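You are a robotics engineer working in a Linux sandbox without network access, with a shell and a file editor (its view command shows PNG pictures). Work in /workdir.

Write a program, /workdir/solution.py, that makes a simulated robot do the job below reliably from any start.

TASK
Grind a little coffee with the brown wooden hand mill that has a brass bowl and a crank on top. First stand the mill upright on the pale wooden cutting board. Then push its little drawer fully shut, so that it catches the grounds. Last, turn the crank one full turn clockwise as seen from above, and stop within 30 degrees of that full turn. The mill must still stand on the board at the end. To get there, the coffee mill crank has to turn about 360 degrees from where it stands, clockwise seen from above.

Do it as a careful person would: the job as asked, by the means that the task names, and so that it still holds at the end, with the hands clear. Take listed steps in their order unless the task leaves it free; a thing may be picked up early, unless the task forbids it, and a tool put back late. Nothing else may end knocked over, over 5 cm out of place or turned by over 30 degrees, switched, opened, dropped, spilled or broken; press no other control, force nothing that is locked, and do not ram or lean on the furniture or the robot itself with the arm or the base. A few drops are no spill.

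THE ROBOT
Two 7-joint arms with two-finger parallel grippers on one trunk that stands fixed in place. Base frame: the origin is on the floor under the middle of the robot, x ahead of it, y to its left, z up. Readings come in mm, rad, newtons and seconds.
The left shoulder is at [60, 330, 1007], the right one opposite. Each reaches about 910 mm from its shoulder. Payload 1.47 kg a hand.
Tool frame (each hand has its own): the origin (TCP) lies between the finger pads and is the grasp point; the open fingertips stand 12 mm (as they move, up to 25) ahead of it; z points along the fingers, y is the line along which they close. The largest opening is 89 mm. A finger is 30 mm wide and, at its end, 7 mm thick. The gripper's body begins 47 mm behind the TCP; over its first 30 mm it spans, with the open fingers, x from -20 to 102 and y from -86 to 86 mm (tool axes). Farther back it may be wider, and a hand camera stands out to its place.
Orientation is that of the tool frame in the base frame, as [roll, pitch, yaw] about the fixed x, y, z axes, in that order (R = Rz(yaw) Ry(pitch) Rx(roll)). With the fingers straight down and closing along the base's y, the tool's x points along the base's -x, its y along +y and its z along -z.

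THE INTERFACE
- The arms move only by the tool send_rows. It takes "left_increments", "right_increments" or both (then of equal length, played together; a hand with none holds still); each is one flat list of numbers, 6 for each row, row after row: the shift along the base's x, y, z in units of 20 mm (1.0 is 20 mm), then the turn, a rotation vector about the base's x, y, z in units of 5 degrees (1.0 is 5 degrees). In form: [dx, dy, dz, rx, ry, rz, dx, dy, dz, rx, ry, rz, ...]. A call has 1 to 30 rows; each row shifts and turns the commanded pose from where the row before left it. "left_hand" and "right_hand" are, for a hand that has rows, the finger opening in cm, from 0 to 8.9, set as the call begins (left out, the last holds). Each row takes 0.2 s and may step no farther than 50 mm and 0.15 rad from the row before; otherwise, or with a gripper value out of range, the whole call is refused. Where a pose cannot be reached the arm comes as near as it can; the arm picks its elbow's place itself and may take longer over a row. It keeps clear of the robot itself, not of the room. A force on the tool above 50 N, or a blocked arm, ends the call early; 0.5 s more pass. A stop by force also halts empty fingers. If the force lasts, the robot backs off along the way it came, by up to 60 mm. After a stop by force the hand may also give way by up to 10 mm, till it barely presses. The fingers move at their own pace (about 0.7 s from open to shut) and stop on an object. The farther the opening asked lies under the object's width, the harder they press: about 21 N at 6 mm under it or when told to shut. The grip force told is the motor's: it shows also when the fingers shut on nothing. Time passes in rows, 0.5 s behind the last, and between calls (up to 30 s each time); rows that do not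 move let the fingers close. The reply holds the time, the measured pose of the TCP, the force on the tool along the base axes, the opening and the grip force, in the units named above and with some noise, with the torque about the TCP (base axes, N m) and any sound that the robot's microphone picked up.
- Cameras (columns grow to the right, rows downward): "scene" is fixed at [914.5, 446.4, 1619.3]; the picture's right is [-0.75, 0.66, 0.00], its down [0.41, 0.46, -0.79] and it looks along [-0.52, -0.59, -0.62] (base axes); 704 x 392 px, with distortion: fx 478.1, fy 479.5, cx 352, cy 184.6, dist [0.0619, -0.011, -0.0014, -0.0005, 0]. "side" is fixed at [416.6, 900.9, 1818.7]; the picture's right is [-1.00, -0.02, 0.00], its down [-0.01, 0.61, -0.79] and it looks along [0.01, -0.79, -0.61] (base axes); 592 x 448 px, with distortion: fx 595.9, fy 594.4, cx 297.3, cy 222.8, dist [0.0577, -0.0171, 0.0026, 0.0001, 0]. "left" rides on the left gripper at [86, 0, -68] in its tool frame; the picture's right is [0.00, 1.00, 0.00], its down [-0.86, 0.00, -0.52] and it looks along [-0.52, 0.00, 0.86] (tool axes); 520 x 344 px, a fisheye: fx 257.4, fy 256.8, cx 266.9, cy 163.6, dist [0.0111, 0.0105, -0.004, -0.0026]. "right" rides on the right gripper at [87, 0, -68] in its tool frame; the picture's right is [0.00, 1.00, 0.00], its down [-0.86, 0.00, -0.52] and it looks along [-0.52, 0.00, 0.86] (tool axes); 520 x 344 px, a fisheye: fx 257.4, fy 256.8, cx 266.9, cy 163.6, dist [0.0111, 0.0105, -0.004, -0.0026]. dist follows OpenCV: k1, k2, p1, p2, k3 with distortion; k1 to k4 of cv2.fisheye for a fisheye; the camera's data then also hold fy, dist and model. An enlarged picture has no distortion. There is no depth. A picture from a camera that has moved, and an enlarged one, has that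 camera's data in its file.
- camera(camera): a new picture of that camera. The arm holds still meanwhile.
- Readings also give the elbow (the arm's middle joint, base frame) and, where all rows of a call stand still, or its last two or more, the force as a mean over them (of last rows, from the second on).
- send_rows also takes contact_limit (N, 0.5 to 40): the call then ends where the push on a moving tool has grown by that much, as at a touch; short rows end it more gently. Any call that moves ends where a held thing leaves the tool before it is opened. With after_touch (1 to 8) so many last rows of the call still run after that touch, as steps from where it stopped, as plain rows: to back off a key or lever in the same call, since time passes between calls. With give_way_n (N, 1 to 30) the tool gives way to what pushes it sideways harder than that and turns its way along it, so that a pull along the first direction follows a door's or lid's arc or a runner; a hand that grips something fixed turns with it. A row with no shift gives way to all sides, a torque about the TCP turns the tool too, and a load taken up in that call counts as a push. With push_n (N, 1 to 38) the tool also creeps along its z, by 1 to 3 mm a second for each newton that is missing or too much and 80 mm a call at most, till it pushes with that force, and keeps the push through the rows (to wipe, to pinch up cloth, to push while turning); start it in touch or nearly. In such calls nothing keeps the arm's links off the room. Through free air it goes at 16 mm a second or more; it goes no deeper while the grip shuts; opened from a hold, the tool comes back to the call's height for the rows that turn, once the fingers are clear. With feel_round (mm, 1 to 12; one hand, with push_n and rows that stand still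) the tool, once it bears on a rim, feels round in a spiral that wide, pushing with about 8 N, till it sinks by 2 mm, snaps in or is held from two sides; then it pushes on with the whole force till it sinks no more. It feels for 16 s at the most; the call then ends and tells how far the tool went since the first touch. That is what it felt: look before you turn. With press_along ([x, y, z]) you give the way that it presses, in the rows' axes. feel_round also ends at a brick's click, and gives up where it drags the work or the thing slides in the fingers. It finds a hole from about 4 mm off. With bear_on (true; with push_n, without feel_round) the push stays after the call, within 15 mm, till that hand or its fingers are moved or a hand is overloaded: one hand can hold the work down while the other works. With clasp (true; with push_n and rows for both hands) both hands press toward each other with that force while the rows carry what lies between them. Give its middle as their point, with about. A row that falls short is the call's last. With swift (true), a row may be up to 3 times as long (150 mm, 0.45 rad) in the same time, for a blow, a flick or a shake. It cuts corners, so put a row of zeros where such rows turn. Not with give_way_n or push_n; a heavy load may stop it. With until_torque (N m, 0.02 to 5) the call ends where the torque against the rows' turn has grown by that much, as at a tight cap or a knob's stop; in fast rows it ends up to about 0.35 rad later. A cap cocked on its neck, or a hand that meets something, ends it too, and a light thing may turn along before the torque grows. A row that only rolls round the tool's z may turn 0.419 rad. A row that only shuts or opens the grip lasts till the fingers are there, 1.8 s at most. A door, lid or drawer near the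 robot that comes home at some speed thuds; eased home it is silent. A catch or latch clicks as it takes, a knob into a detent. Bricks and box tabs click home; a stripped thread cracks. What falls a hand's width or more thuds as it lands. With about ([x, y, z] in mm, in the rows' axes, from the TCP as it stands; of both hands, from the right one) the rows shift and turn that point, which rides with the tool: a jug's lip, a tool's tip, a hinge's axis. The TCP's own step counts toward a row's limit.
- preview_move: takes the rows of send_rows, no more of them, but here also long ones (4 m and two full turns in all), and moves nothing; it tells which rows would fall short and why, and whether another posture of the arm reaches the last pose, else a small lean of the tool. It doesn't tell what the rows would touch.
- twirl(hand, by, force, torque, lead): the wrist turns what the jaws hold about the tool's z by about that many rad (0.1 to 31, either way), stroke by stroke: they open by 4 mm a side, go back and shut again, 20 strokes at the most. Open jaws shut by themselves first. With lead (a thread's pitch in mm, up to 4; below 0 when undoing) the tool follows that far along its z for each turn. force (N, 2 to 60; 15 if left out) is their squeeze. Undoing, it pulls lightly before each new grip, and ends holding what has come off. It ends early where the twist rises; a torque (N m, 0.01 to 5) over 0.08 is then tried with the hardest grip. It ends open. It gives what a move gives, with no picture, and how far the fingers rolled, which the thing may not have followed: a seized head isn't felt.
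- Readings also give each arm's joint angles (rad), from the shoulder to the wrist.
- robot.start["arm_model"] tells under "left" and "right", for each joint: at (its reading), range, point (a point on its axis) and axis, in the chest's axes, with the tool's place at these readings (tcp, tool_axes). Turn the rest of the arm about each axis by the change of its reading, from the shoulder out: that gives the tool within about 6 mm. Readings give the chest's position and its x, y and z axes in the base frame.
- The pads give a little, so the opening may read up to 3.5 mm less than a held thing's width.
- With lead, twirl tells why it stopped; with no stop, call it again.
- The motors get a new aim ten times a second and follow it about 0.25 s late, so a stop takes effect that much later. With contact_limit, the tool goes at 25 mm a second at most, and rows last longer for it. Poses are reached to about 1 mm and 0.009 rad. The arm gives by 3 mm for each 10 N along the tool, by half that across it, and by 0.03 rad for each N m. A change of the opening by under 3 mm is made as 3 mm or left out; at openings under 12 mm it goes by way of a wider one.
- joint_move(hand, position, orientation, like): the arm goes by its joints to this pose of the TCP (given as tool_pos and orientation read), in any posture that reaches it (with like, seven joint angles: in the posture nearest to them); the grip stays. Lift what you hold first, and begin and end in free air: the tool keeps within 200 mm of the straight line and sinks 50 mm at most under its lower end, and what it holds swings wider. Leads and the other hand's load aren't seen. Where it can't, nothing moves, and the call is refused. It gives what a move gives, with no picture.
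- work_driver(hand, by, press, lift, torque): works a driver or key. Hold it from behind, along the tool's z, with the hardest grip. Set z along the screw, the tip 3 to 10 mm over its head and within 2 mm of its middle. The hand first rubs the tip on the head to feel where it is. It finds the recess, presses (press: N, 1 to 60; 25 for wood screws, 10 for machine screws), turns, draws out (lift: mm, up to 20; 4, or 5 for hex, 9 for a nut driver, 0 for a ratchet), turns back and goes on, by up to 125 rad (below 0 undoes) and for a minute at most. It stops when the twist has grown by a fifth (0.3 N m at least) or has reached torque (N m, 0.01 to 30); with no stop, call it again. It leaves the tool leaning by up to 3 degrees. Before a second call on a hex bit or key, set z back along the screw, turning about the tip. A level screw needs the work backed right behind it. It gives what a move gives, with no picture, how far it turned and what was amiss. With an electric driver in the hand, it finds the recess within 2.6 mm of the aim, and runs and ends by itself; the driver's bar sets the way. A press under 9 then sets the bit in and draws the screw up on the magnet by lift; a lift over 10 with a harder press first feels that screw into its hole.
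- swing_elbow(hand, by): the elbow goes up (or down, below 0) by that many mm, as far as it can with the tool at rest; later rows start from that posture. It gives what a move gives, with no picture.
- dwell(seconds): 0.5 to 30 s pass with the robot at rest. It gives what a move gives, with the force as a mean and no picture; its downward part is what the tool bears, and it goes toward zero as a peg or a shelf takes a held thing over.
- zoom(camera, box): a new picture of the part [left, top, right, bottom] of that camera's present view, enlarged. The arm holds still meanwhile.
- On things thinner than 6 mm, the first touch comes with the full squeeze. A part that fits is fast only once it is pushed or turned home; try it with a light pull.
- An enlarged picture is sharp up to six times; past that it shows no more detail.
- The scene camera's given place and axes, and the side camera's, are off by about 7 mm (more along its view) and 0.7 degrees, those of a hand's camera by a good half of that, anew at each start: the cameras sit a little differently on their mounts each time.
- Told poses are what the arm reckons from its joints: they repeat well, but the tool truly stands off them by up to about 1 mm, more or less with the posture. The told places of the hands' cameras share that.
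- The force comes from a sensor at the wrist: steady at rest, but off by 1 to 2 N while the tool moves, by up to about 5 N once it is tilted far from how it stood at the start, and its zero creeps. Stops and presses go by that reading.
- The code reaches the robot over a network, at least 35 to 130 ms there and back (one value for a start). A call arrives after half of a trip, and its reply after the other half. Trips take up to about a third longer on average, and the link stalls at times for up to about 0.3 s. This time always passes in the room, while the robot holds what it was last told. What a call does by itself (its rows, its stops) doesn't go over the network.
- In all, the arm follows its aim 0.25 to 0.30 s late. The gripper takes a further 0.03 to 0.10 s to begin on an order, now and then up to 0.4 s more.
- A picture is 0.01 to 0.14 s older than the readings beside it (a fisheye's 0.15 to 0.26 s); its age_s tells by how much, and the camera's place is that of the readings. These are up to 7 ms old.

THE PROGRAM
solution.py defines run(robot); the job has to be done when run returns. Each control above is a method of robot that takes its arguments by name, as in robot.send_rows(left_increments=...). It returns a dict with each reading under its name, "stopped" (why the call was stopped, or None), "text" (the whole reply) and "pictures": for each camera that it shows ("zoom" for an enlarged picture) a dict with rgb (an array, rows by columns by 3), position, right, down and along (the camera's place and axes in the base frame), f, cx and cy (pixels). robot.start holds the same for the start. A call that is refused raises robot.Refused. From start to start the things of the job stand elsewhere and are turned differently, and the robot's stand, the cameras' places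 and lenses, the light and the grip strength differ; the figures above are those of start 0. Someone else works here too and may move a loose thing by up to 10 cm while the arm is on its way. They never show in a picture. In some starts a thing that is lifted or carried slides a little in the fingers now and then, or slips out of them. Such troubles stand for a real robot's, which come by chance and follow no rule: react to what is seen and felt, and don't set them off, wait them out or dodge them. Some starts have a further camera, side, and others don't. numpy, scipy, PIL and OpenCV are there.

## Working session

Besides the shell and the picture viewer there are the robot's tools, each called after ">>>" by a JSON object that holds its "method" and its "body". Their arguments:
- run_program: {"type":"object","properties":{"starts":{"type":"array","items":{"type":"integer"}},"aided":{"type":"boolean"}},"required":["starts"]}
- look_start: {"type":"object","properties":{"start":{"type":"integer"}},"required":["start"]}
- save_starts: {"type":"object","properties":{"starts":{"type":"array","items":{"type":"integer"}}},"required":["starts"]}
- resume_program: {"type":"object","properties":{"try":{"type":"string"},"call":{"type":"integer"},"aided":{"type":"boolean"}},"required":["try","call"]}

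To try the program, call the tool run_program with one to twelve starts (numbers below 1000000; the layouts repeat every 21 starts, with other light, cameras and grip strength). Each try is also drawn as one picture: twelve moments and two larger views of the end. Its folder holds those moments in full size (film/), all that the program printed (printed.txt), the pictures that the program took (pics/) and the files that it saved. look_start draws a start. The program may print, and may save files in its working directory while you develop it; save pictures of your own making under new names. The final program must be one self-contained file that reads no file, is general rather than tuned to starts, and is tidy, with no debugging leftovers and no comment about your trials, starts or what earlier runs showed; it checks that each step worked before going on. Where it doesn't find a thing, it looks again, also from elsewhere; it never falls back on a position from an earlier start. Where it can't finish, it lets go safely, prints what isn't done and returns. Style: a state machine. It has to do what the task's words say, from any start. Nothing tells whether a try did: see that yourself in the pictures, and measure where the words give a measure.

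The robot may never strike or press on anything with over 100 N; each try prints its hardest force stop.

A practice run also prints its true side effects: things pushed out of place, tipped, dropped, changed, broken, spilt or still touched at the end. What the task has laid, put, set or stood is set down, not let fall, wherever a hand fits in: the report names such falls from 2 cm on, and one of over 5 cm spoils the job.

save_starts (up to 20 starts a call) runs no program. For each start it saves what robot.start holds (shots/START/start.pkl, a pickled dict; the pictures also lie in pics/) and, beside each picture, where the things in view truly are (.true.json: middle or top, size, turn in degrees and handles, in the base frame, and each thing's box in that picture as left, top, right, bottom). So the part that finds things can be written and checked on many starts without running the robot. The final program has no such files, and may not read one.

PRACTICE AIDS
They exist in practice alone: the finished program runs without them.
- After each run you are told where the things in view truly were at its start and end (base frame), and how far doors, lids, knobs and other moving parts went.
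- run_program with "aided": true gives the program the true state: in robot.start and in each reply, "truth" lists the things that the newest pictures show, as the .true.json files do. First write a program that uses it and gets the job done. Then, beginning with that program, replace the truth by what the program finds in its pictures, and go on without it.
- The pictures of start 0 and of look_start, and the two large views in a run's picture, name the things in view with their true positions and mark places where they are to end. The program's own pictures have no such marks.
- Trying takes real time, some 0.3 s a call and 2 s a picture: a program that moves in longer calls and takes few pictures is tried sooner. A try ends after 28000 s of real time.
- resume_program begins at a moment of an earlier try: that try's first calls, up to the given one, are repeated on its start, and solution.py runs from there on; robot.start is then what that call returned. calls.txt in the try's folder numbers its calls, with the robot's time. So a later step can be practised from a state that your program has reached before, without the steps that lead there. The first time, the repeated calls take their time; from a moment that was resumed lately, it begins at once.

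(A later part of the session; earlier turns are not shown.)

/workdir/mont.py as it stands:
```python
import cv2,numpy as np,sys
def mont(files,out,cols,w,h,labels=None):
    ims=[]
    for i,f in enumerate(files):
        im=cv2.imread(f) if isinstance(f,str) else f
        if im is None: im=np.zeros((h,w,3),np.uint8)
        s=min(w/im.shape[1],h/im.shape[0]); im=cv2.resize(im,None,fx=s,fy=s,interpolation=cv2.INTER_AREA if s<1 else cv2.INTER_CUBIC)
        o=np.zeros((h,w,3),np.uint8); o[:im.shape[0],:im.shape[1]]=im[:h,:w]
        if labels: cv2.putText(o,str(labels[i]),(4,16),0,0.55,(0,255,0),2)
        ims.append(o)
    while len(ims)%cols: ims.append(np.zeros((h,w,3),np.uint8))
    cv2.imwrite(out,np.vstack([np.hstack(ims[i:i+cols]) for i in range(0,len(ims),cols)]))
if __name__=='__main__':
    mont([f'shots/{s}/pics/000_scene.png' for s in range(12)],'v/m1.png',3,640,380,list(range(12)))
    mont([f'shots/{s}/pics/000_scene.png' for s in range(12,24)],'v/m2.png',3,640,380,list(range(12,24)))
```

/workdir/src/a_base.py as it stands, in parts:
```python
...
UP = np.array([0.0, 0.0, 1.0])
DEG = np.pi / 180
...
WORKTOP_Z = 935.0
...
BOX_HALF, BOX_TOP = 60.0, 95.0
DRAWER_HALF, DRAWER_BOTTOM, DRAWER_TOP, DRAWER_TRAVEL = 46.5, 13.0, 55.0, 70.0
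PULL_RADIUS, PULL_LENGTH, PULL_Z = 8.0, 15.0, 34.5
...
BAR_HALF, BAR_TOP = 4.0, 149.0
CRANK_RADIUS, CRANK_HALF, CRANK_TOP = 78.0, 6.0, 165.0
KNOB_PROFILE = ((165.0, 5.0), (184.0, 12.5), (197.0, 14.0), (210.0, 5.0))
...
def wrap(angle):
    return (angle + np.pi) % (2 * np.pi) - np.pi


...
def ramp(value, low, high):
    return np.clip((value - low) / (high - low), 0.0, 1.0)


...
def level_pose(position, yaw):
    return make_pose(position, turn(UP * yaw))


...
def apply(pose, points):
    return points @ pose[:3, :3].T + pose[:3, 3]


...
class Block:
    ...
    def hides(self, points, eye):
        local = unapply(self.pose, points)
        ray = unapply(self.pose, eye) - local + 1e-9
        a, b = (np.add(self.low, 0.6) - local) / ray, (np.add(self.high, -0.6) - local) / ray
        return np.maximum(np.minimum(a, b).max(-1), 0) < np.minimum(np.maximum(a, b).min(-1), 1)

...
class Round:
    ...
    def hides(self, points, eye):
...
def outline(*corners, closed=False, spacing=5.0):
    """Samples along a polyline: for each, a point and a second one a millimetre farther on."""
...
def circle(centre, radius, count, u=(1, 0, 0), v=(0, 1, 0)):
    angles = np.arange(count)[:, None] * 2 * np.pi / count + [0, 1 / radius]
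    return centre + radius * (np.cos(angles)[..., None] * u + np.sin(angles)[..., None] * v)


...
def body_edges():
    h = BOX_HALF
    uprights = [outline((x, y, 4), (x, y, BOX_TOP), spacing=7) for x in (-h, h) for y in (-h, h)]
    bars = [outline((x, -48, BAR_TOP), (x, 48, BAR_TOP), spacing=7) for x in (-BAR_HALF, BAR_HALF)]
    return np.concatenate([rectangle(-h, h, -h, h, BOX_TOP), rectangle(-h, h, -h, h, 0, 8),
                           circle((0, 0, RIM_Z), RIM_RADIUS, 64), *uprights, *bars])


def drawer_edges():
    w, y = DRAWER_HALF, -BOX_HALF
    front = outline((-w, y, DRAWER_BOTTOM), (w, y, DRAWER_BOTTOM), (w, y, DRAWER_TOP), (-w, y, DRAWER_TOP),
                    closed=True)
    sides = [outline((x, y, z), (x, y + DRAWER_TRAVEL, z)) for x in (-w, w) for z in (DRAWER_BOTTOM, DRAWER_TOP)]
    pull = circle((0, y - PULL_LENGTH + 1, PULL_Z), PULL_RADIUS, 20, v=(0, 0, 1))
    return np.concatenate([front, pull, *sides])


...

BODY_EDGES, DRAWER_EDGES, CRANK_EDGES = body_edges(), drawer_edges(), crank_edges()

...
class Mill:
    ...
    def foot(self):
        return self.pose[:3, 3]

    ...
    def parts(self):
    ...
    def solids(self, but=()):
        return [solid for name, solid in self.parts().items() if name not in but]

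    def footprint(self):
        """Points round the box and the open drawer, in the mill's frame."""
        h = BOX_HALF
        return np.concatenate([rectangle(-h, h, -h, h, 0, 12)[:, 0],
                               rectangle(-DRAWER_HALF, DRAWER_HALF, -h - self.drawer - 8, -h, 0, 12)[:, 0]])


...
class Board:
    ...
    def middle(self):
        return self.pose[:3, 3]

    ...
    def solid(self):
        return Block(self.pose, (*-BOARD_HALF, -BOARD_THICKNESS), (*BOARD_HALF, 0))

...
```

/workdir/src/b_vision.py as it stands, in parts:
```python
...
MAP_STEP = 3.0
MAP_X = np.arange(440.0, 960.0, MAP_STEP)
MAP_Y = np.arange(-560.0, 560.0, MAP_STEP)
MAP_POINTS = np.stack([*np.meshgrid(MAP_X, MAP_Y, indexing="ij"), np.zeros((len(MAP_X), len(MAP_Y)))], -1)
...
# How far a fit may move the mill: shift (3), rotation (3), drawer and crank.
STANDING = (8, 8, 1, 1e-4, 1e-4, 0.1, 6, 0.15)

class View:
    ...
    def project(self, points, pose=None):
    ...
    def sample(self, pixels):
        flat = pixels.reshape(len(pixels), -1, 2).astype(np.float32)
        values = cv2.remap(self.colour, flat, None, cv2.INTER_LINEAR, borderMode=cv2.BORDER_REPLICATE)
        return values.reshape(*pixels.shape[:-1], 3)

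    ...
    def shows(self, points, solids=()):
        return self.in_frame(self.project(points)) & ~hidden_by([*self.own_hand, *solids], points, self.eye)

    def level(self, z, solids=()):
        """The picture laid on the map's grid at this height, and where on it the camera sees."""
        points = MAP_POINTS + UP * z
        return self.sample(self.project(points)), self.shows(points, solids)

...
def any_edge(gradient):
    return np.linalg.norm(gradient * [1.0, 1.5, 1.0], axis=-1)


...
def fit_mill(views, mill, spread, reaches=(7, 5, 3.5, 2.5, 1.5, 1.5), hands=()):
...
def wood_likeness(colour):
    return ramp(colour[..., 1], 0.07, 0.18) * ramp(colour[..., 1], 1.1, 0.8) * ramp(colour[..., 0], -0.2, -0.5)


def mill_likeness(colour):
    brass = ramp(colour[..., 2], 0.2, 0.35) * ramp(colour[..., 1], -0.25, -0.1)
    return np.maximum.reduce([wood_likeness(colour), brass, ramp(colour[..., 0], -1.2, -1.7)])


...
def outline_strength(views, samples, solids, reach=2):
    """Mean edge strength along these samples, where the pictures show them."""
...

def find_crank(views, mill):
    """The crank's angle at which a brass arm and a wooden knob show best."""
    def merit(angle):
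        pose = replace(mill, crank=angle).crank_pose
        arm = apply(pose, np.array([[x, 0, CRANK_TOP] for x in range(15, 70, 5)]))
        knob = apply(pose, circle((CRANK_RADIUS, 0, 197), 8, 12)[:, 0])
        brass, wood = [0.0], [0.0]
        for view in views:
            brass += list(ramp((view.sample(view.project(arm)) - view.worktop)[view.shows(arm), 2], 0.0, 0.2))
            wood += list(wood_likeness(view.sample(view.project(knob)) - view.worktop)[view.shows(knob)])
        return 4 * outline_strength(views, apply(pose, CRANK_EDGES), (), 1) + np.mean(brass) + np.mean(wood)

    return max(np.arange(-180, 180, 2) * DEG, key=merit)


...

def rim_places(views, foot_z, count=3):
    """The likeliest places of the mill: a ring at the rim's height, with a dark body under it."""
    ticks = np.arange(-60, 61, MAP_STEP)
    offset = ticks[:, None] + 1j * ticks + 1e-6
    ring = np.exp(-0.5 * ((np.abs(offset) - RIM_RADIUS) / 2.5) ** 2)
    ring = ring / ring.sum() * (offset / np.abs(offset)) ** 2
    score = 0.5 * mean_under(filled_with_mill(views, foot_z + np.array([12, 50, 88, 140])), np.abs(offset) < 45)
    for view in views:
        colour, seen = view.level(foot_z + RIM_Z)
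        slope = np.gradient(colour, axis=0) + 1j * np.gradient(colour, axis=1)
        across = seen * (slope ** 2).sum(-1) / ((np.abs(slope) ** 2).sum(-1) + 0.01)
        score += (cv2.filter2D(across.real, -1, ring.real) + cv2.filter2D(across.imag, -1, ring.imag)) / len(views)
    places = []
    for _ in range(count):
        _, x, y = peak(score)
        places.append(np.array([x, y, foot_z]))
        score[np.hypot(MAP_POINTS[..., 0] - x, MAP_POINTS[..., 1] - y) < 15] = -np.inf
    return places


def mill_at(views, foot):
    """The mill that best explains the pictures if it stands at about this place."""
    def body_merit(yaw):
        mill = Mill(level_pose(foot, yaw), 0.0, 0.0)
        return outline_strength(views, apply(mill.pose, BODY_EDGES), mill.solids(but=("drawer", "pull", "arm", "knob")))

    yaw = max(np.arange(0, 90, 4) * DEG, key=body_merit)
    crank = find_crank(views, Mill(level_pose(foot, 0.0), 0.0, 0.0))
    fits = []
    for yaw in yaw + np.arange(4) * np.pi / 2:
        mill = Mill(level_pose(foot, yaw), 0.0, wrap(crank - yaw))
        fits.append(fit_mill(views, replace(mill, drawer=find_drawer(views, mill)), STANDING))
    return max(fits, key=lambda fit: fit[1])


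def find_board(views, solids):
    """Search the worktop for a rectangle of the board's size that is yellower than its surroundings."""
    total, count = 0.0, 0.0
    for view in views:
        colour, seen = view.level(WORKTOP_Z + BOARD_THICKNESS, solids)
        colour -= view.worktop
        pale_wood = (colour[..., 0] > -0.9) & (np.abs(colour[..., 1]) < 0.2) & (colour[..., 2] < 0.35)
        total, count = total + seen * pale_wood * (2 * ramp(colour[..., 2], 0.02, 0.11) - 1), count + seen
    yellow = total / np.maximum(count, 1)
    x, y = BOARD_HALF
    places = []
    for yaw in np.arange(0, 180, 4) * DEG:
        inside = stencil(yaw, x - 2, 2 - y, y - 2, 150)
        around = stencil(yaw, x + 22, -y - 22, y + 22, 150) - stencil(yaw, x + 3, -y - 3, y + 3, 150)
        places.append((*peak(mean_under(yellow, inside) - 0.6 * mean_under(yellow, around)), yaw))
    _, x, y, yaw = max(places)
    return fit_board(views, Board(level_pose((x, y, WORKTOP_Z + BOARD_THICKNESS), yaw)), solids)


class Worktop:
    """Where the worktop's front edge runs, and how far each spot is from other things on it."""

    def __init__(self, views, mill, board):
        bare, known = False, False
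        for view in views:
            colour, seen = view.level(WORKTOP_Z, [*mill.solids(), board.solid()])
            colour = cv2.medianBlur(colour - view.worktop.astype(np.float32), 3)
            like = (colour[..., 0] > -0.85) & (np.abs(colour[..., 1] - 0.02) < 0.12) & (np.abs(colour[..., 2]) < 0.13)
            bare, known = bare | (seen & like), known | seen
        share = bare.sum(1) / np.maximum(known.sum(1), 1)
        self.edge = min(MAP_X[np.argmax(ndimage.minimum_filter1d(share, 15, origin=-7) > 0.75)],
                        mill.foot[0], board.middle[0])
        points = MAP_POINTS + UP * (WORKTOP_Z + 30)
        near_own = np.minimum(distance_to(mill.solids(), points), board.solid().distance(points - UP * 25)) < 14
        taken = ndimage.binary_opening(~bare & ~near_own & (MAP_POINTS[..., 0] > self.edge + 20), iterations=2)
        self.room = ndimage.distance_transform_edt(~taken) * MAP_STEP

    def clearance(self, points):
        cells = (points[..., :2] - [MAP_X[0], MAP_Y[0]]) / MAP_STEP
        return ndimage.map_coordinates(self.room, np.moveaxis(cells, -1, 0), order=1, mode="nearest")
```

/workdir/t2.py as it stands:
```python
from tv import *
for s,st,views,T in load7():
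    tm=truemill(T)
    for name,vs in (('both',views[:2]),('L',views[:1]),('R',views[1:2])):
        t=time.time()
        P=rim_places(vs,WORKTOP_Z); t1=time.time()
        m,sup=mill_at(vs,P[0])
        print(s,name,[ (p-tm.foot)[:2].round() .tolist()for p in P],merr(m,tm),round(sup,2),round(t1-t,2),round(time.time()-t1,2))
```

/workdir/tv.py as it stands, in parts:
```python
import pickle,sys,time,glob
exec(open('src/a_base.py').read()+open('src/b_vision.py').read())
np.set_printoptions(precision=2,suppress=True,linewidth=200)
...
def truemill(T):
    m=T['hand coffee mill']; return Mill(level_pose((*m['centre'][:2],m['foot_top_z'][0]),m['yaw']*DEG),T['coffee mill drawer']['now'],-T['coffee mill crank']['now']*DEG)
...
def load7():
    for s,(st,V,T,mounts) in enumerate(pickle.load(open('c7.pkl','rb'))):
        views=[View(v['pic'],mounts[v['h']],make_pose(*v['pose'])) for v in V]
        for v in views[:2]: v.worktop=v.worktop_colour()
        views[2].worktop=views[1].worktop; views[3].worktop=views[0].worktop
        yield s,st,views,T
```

View /workdir/v/a.png

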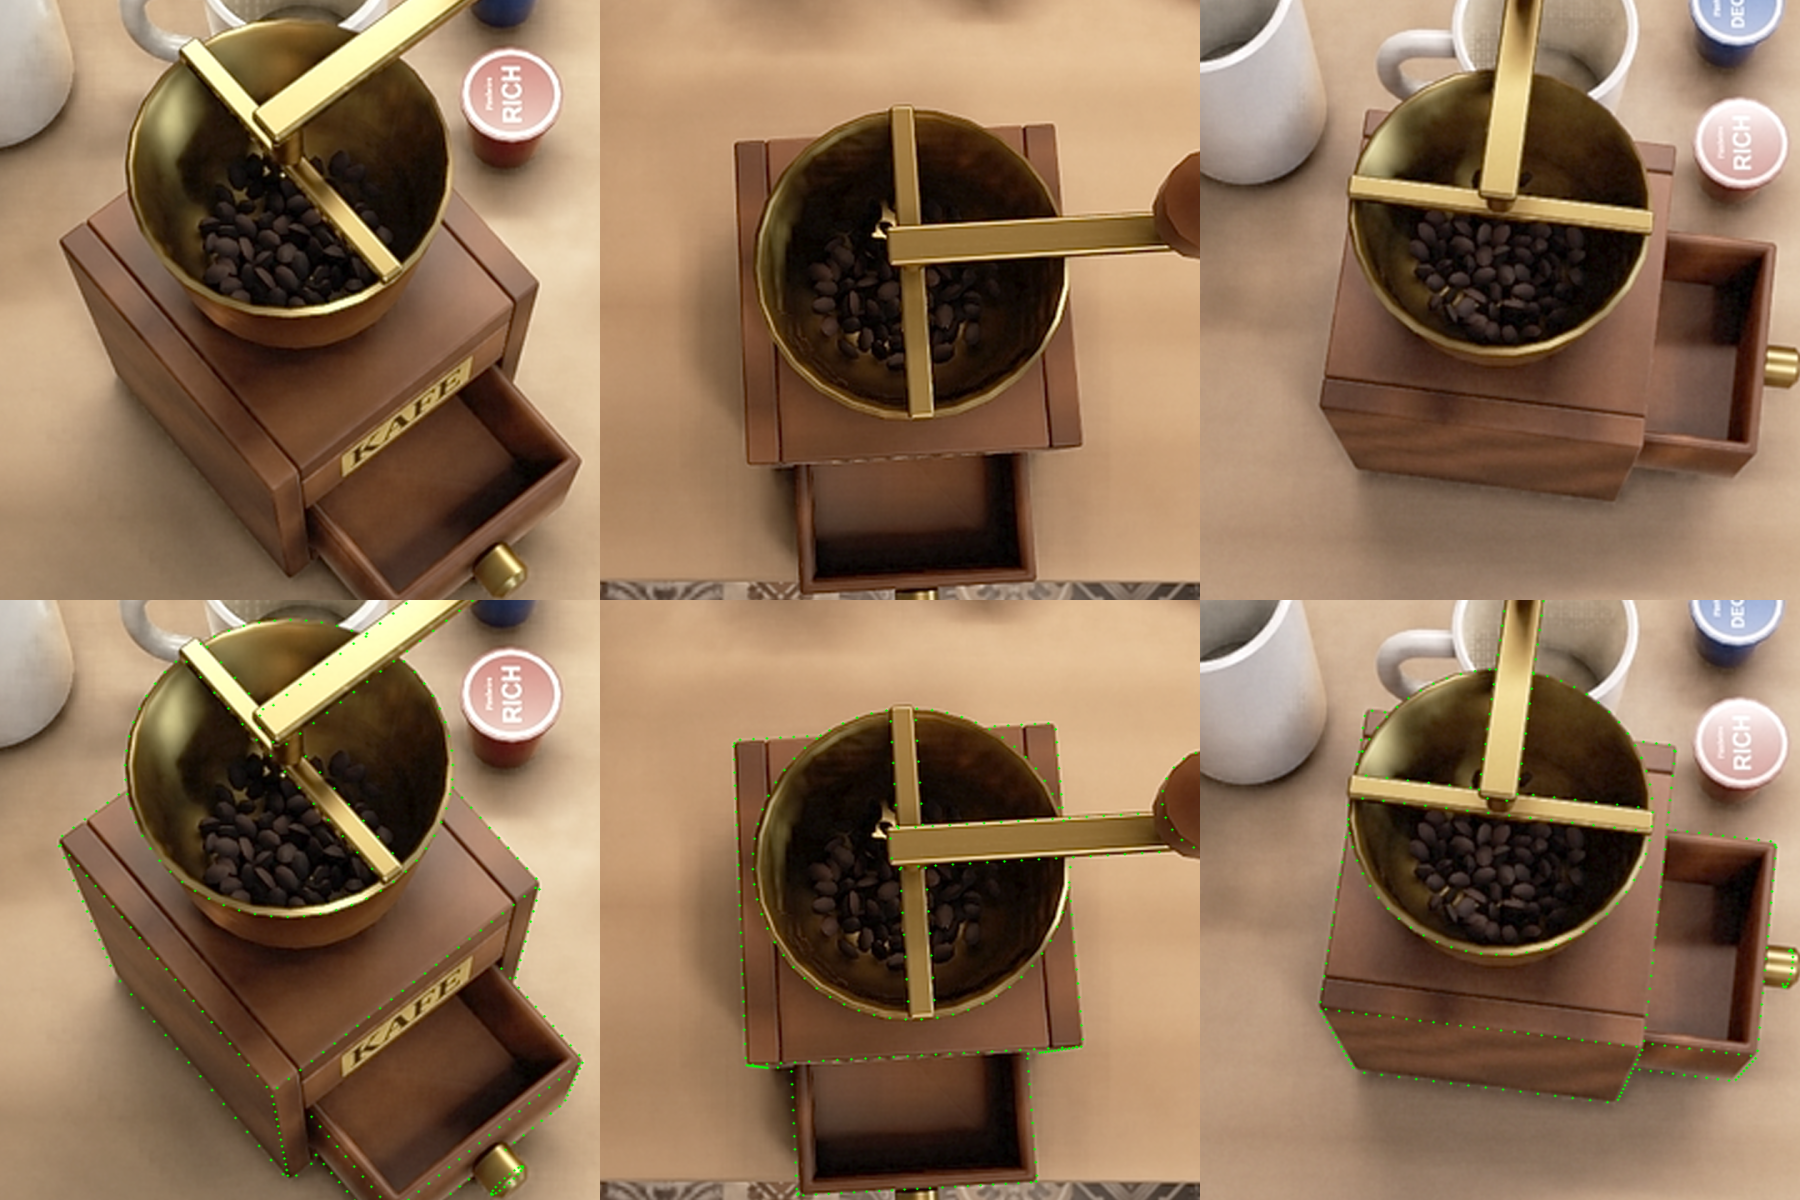

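```bash
cd /workdir && python - <<'EOF'
s=open('src/b_vision.py').read()
a=s.index('def find_crank'); b=s.index('def rim_places')
s=s[:a]+'''def share_like(views, points, likeness, solids=()):
    """How much these points have a colour (0 to 1), over the pictures that show them."""
    values = [likeness(view.sample(view.project(points)) - view.worktop)[view.shows(points, solids)] for view in views]
    return np.concatenate(values).sum() / max(sum(map(len, values)), len(points))


def find_crank(views, mill):
    """The crank's angle at which a brass arm and a wooden knob show best."""
    arm = np.array([[x, 0, CRANK_TOP] for x in range(15, 70, 5)])
    knob = circle((CRANK_RADIUS, 0, KNOB_PROFILE[2][0]), 8, 12)[:, 0]

    def merit(angle):
        pose = replace(mill, crank=angle).crank_pose
        return (4 * outline_strength(views, apply(pose, CRANK_EDGES), (), 1)
                + share_like(views, apply(pose, arm), brass_likeness)
                + share_like(views, apply(pose, knob), wood_likeness))

    return max(np.arange(-180, 180, 3) * DEG, key=merit)


def find_drawer(views, mill):
    """How well the pictures show the drawer on this side of the mill, and how far out it stands."""
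    ticks = np.arange(-240, 241, 5.0)
    ground = mill.foot + np.array(list(product(ticks, ticks, [0.0])))
    body = mill.solids(but=("drawer", "pull"))
    backdrops = [ground[view.shows(ground, body)] for view in views]
    votes = [2 * mill_likeness(view.sample(view.project(points)) - view.worktop) - 1
             for view, points in zip(views, backdrops)]
    pull = np.array(list(product((-4, 0, 4), -BOX_HALF - np.array([4, 8, 12]), [PULL_Z + 3])))
    label = np.array(list(product(range(-24, 25, 8), [-BOX_HALF], (62, 68, 74))))

    def merit(travel):
        moved = replace(mill, drawer=travel)
        drawer = moved.parts()["drawer"]
        covered = [vote[drawer.hides(points, view.eye)].sum() for view, points, vote in zip(views, backdrops, votes)]
        return (np.mean(covered) / 200
                + 4 * outline_strength(views, apply(moved.drawer_pose, DRAWER_EDGES), moved.solids(), 1)
                + share_like(views, apply(moved.drawer_pose, pull), brass_likeness, moved.solids(but=("pull",))))

    best, travel = max((merit(travel), travel) for travel in np.arange(0, DRAWER_TRAVEL, 3.0))
    bar = 4 * outline_strength(views, apply(mill.pose, BAR_EDGES), (), 1)
    return best + bar + share_like(views, apply(mill.pose, label), brass_likeness, body), travel


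'''+s[b:]
a=s.index('    yaw = max(np.arange(0, 90, 4) * DEG, key=body_merit)'); b=s.index('def find_board')
s=s[:a]+'''    yaw = max(np.arange(0, 90, 4) * DEG, key=body_merit)
    crank = find_crank(views, Mill(level_pose(foot, 0.0), 0.0, 0.0))
    sides = [Mill(level_pose(foot, side), 0.0, wrap(crank - side)) for side in yaw + np.arange(4) * np.pi / 2]
    drawers = [find_drawer(views, side) for side in sides]
    best = np.argmax([merit for merit, _ in drawers])
    print('      ',np.array(drawers).T.ravel())
    return fit_mill(views, replace(sides[best], drawer=drawers[best][1]), STANDING)


'''+s[b:]
s=s.replace('''def mill_likeness(colour):
    brass = ramp(colour[..., 2], 0.2, 0.35) * ramp(colour[..., 1], -0.25, -0.1)
    return np.maximum.reduce([wood_likeness(colour), brass, ramp(colour[..., 0], -1.2, -1.7)])
''','''def brass_likeness(colour):
    return ramp(colour[..., 2], 0.12, 0.3) * ramp(colour[..., 1], -0.25, -0.1)


def mill_likeness(colour):
    return np.maximum.reduce([wood_likeness(colour), brass_likeness(colour), ramp(colour[..., 0], -1.2, -1.7)])
''')
s=s.replace("STANDING = (8, 8, 1, ","STANDING = (8, 8, 0.3, ")
open('src/b_vision.py','w').write(s)
s=open('src/a_base.py').read()
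s=s.replace('''    bars = [outline((x, -48, BAR_TOP), (x, 48, BAR_TOP), spacing=7) for x in (-BAR_HALF, BAR_HALF)]
''','').replace("*uprights, *bars])","BAR_EDGES, *uprights])")
s=s.replace('''BODY_EDGES, DRAWER_EDGES, CRANK_EDGES =''','''BAR_EDGES = np.concatenate([outline((x, -48, BAR_TOP), (x, 48, BAR_TOP), spacing=7) for x in (-BAR_HALF, BAR_HALF)])
BODY_EDGES, DRAWER_EDGES, CRANK_EDGES =''')
s=s.replace('''    return np.concatenate([front, pull, *sides])''','''    inner = outline((DRAWER_WALL - w, y + DRAWER_WALL, DRAWER_TOP), (w - DRAWER_WALL, y + DRAWER_WALL, DRAWER_TOP))
    return np.concatenate([front, inner, pull, *sides])''')
s=s.replace("DRAWER_HALF, DRAWER_BOTTOM, DRAWER_TOP, DRAWER_TRAVEL = 46.5, 13.0, 55.0, 70.0","DRAWER_HALF, DRAWER_BOTTOM, DRAWER_TOP, DRAWER_WALL, DRAWER_TRAVEL = 46.5, 13.0, 55.0, 4.0, 70.0")
open('src/a_base.py','w').write(s)
EOF
sed -i 's/print(s,name,\[.*for p in P\],/print(s,name,/' t2.py; python t2.py
```

```text
       [ 2.61  2.57  4.11  2.12  3.    0.   51.    0.  ]
0 both [ 0.37  0.25 -0.19 -0.23  0.    2.87 -1.61] 0.58 0.81 1.14
       [ 2.2   2.43  4.06  1.74 36.    0.   48.    3.  ]
0 L [-2.14  2.38 -0.08 -1.59  0.    0.72  1.97] 0.59 0.37 0.65
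       [ 2.32  2.86  2.83  2.19  0.   15.   51.    0.  ]
0 R [  1.02  -0.72  -0.06 -90.24   0.   -35.72  88.17] 0.7 0.35 0.55
       [ 4.87  2.65  2.6   1.93 51.   18.   15.    3.  ]
1 both [ 0.72  0.1  -0.01  0.5   0.   -0.77 -0.01] 0.64 0.65 0.78
       [ 3.58  2.43  2.61  1.77 42.   18.   15.    3.  ]
1 L [ 0.35  0.05 -0.02  0.18  0.   -4.82 -0.92] 0.69 0.28 0.41
       [ 5.18  2.62  2.8   1.94 51.   18.   30.    0.  ]
1 R [ 1.17 -0.18 -0.04  1.09  0.   -0.9   1.15] 0.62 0.27 0.41
       [ 2.87  2.3   5.23  1.94  9.    3.   48.    0.  ]
2 both [ 1.29  0.3  -0.15 -0.48  0.   -2.36  0.84] 0.61 0.66 0.8
       [ 2.51  2.25  5.24  2.31 33.    3.   48.    9.  ]
2 L [ 1.29  0.34 -0.05 -0.57  0.   -1.99  0.88] 0.64 0.36 0.46
       [ 2.36  1.8   4.46  1.87  9.   69.   48.    0.  ]
2 R [ 0.48 -0.66 -0.08  0.44  0.   -3.24 -0.18] 0.59 0.31 0.48
       [ 3.05  2.36  5.17  2.28 12.    3.   51.    3.  ]
3 both [ 1.07  0.78 -0.11 -0.68  0.   -1.49  1.8 ] 0.68 0.65 1.19
       [ 2.7   2.36  5.32  2.66 57.    3.   51.    9.  ]
3 L [ 1.18  1.11 -0.02 -0.51  0.   -1.38  1.01] 0.68 0.35 0.65
       [ 2.8   2.56  4.83  2.15 12.   42.   51.    3.  ]
3 R [ 0.76 -0.29 -0.05 -0.45  0.   -1.6   2.51] 0.7 0.35 0.63
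       [ 3.03  2.58  5.05  1.83  0.   15.   51.    3.  ]
4 both [-0.54 -0.97 -0.2   0.04  0.   -0.23 -0.38] 0.65 0.76 1.2
       [ 3.05  2.13  5.01  1.59  6.   15.   48.    0.  ]
4 L [-1.52 -0.91 -0.09 -0.37  0.   -0.67  0.61] 0.64 0.4 0.52
       [ 2.89  1.67  4.56  1.81  0.   60.   51.    3.  ]
4 R [ 0.91  1.93 -0.06  0.18  0.   -1.75 -0.15] 0.75 0.33 0.42
       [ 5.23  2.52  2.8   1.88 48.   18.    6.    3.  ]
5 both [-1.61 -0.24 -0.18  0.69  0.   -1.71 -1.42] 0.55 0.61 0.89
       [ 3.95  1.9   2.46  1.53 48.   33.    6.    3.  ]
5 L [-1.56 -0.3  -0.05  0.42  0.   -3.17 -0.86] 0.61 0.3 0.49
       [ 5.17  2.42  2.94  2.1  45.   21.   21.    3.  ]
5 R [ 1.87 -8.78 -0.02  0.4   0.   -8.63  4.86] 0.59 0.36 0.66
       [ 1.97  2.63  2.16  5.6   6.   27.    3.   51.  ]
6 both [ 1.25  0.22 -0.12 -0.8   0.   -3.13  3.96] 0.67 0.76 1.23
       [ 2.12  2.71  2.13  5.78 21.   27.    3.   51.  ]
6 L [ 2.34 -0.01 -0.06 -0.02  0.   -1.03  1.04] 0.61 0.4 0.67
       [ 1.94  2.37  2.44  4.56  9.   57.    6.   48.  ]
6 R [-0.18 -0.23 -0.06 -0.26  0.   -4.5   4.55] 0.73 0.39 0.71
       [ 1.87  3.03  2.02  5.19  9.    6.    6.   51.  ]
7 both [-0.54 -1.51 -0.17 -0.26  0.   -1.35  1.13] 0.68 0.65 0.8
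       [ 2.07  3.17  2.04  5.27  0.   15.    6.   51.  ]
7 L [-0.3  -1.45 -0.09  0.08  0.   -1.17  0.49] 0.82 0.3 0.45
       [ 2.16  2.98  1.8   4.85  3.    6.   54.   48.  ]
7 R [ -1.1   -1.11  -0.05  -1.09   0.    -2.38 -30.14] 0.6 0.28 0.44
       [ 2.3   2.72  1.84  5.38  9.    9.    0.   51.  ]
8 both [ 0.67  0.04 -0.05 -0.36  0.   -4.03  0.36] 0.66 0.6 0.88
       [ 2.16  3.04  2.01  4.62 51.   12.    0.   51.  ]
8 L [ 2.17 -0.19 -0.05  0.12  0.   -2.4  -0.12] 0.69 0.3 0.49
       [ 3.98  2.08  3.    1.52 48.   24.   51.    0.  ]
8 R [-0.54 -0.14 -0.04  0.13  0.   -4.23  5.75] 0.82 0.31 0.43
       [ 2.39  2.61  3.89  2.1   0.    3.   51.    3.  ]
9 both [-0.14  1.59 -0.14 -0.21  0.    3.08 -0.06] 0.59 0.68 0.85
       [ 2.31  2.48  4.33  1.86 51.    3.   51.    3.  ]
9 L [ 0.34  1.89 -0.07 -2.84  0.    2.51  2.94] 0.54 0.33 0.44
       [ 2.29  2.64  3.12  2.15  0.   18.   51.    3.  ]
9 R [ 0.69  0.58 -0.07 -0.9   0.    1.82 -0.99] 0.68 0.32 0.45
       [ 2.29  2.88  1.81  5.23  0.   21.    0.   48.  ]
10 both [-0.05 -0.24 -0.14  0.25  0.   -2.42  1.75] 0.69 0.59 1.1
       [ 2.45  2.83  2.16  5.1   9.   21.    0.   51.  ]
10 L [-0.27  0.21 -0.01 -0.51  0.   -1.94  2.14] 0.68 0.41 0.73
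       [ 2.07  2.53  2.51  4.52  3.   51.   12.   48.  ]
10 R [-0.34 -1.41 -0.05  0.27  0.   -3.63  2.84] 0.67 0.41 0.53
```

```bash
cd /workdir && sed -i "/print('      ',np.array(drawers)/d" src/b_vision.py
cat > t3.py <<'EOF'
from tv import *
ims=[]
for s,st,views,T in load7():
    if s==0: print(st['arm_model']['left'])
    tm=truemill(T); b,_=find_board(views[:2],tm.solids())
    W=Worktop(views[:2],tm,b)
    px=views[0].project(MAP_POINTS+UP*WORKTOP_Z).astype(np.float32); px2=views[1].project(MAP_POINTS+UP*WORKTOP_Z).astype(np.float32)
    a=cv2.remap(views[0].picture['rgb'],px,None,1); c=cv2.remap(views[1].picture['rgb'],px2,None,1)
    im=np.where((MAP_POINTS[...,1]>0)[...,None],a,c)[...,::-1].copy()
    im[(W.room>0)&(W.room<4)]=(0,0,255); im[np.searchsorted(MAP_X,W.edge)]=(0,255,0)
    ims.append(im[::-1,::-1]); print(s,W.edge,round(W.clearance(apply(tm.pose,tm.footprint())).min()))
mont(ims,'v/a.png',3,600,280)
EOF
python t3.py
```

```text
{'at': [1.12766, -0.33353, -0.42638, 1.53798, -0.14504, 1.90538, -2.46807], 'range': [[-3.05433, 3.05433], [-2.02458, 2.05949], [-3.05433, 3.05433], [-0.05236, 3.15905], [-3.05433, 3.05433], [-1.65806, 3.10669], [-3.05433, 3.05433]], 'point': [[60.0, 330.0, 0.0], [60.0, 330.0, 0.0], [18.9, 416.7, 276.8], [57.8, 385.2, 292.5], [297.7, 207.6, 477.6], [297.7, 207.6, 477.6], [357.2, 160.2, 380.6]], 'axis': [[0.0, 0.0, -1.0], [0.9034, 0.4288, 0.0], [0.1404, -0.2958, -0.9449], [0.655, 0.7434, -0.1354], [-0.7375, 0.5898, -0.3289], [0.6243, 0.7812, 0.0011], [-0.0012, -0.0005, 1.0]], 'slides': [False, False, False, False, False, False, False], 'tcp': [357.3, 160.3, 230.8], 'tool_axes': [[-1.0, 0.0007, -0.0012], [0.0007, 1.0, 0.0005], [0.0012, 0.0005, -1.0]]}
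0 548.0 131
1 551.0 14
2 551.0 89
3 551.0 14
4 500.0 14
5 548.0 14
6 599.0 14
7 500.0 14
8 500.0 15
9 551.0 14
10 551.0 14
```

View /workdir/v/a.png

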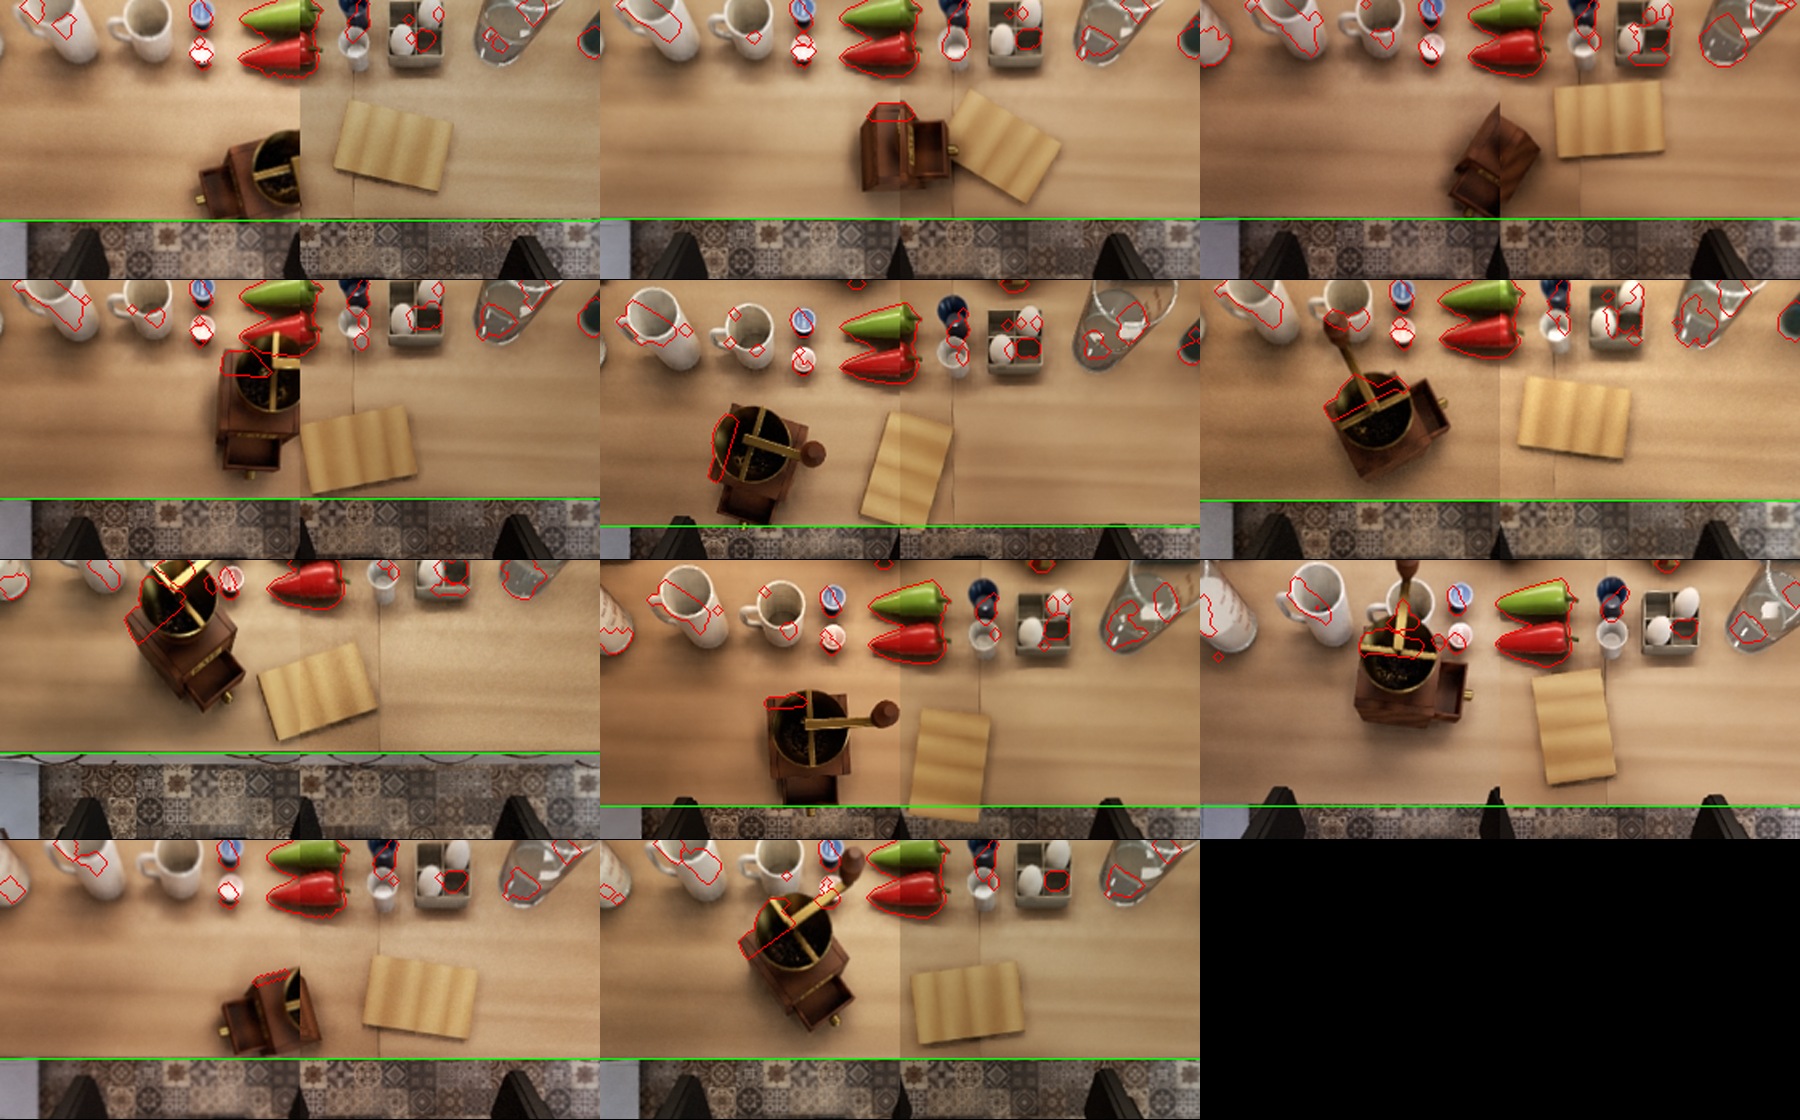

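```bash
cd /workdir && python - <<'EOF'
s=open('src/b_vision.py').read()
a=s.index('class Worktop')
s=s[:a]+'''class Worktop:
    """The free strip between the worktop's front edge and the other things on it."""

    def __init__(self, views, mill, board):
        bare, covered = False, False
        for view in views:
            colour, seen = view.level(WORKTOP_Z, [*mill.solids(), board.solid()])
            seen = ndimage.binary_erosion(seen, iterations=4, border_value=1)
            colour = cv2.medianBlur(colour - view.worktop, 3)
            like = ((colour[..., 0] > -1.0) & (np.abs(colour[..., 1] - 0.03) < 0.11) & (np.abs(colour[..., 2]) < 0.11)
                    & (any_edge(np.gradient(colour, axis=0)) < 0.06))
            bare, covered = bare | (seen & like), covered | (seen & ~like)
        share = bare.sum(1) / np.maximum((bare | covered).sum(1), 1)
        first = np.argmax(ndimage.minimum_filter1d(share, 15, origin=-7) > 0.75)
        self.edge = min(MAP_X[first], mill.foot[0], board.middle[0])
        covered[:first + 6] = False
        taken = np.logical_or.accumulate(ndimage.binary_opening(covered, np.ones((1, 4))), axis=0)
        usual_depth = int(np.median((~taken).sum(0)))
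        taken[usual_depth:] |= ~bare[usual_depth:]
        self.room = ndimage.distance_transform_edt(~taken) * MAP_STEP

    def clearance(self, points):
        cells = (points[..., :2] - [MAP_X[0], MAP_Y[0]]) / MAP_STEP
        return ndimage.map_coordinates(self.room, np.moveaxis(cells, -1, 0), order=1, mode="nearest")
'''
open('src/b_vision.py','w').write(s)
EOF
sed -i "/arm_model/d" t3.py; python t3.py
```

```text
0 557.0 0
1 557.0 3
2 557.0 8
3 557.0 0
4 506.0 0
5 557.0 0
6 608.0 0
7 506.0 82
8 506.0 0
9 557.0 0
10 557.0 0
```

View /workdir/v/a.png

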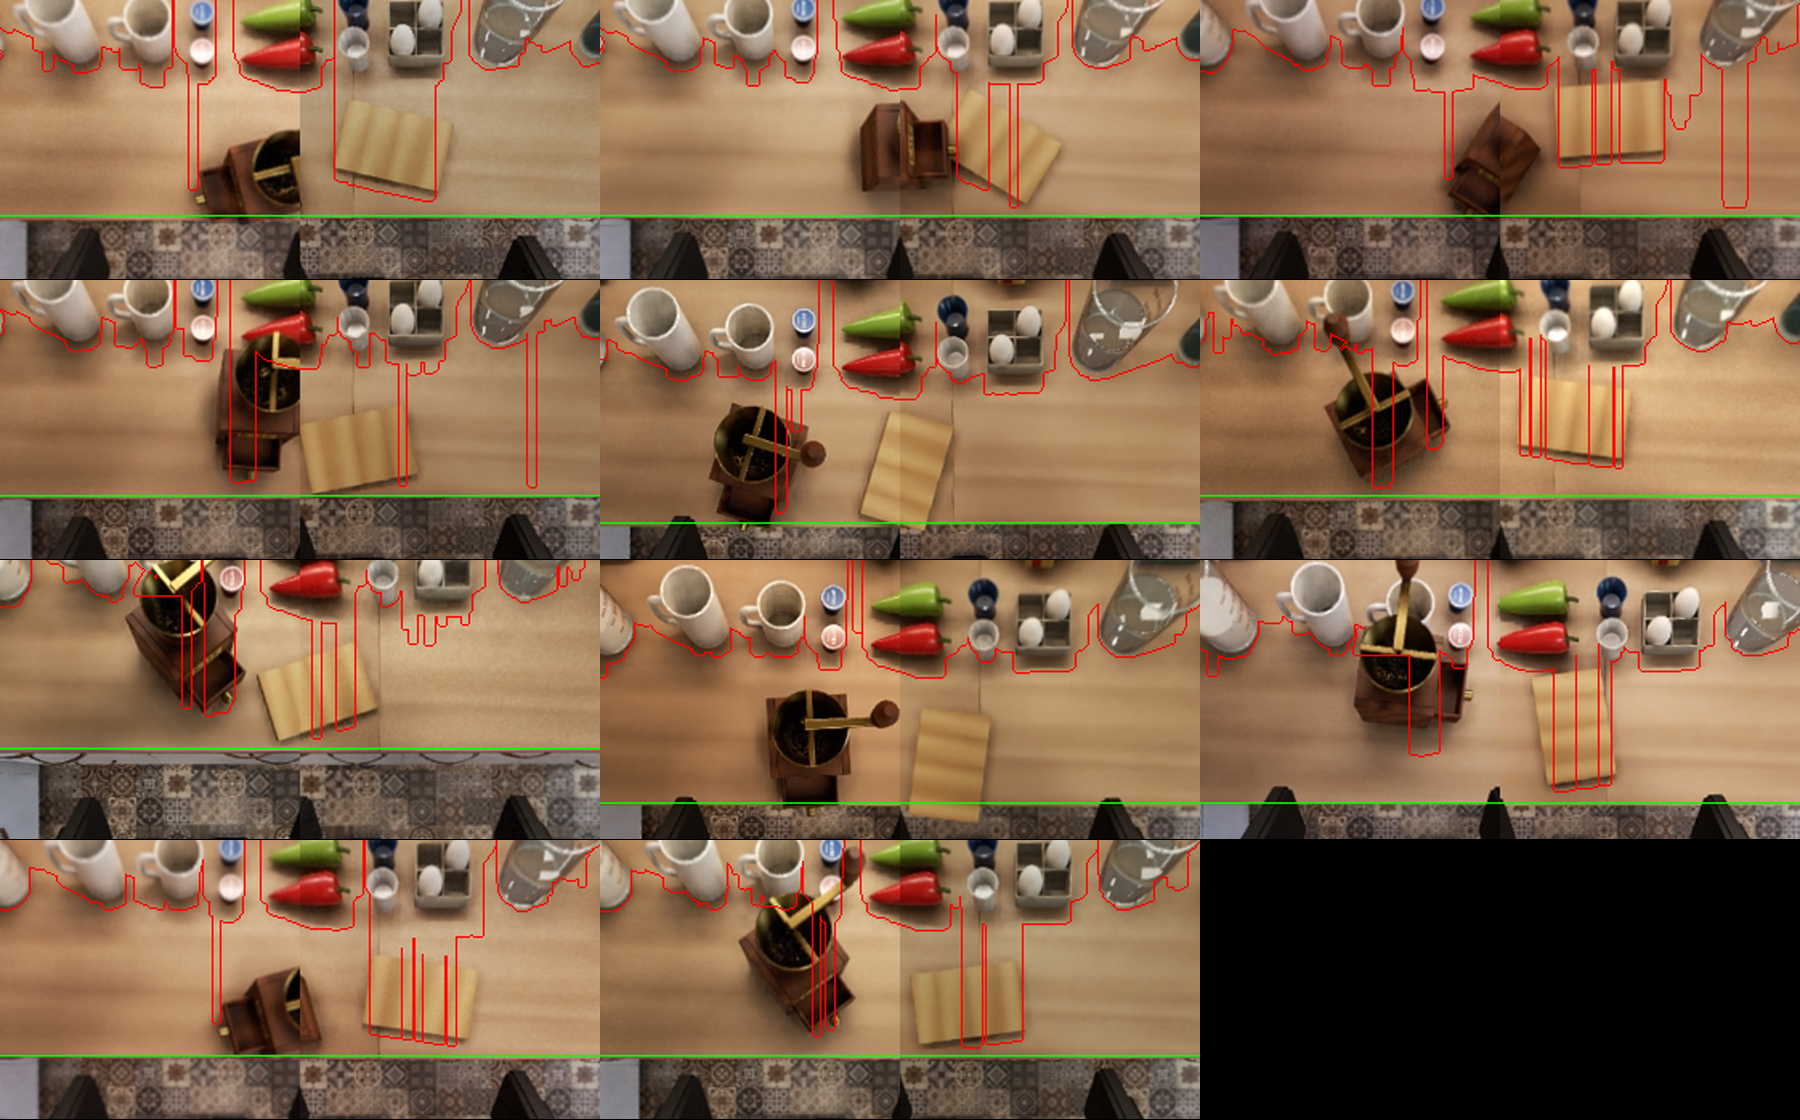

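```bash
cd /workdir && sed -i 's/iterations=4, border_value=1/iterations=9, border_value=1/; s/axis=0)) < 0.06))/axis=0)) < 0.1))/; s/np.ones((1, 4))), axis=0)/np.ones((2, 4))), axis=0)/; s/(np.abs(colour\[..., 1\] - 0.03) < 0.11) & (np.abs(colour\[..., 2\]) < 0.11)/(np.abs(colour[..., 1] - 0.04) < 0.13) \& (np.abs(colour[..., 2]) < 0.14)/' src/b_vision.py && python t3.py | tr '\n' ';'
```

```text
0 554.0 108;1 557.0 74;2 557.0 73;3 557.0 40;4 506.0 88;5 554.0 77;6 608.0 41;7 506.0 85;8 506.0 24;9 557.0 102;10 557.0 50;
```

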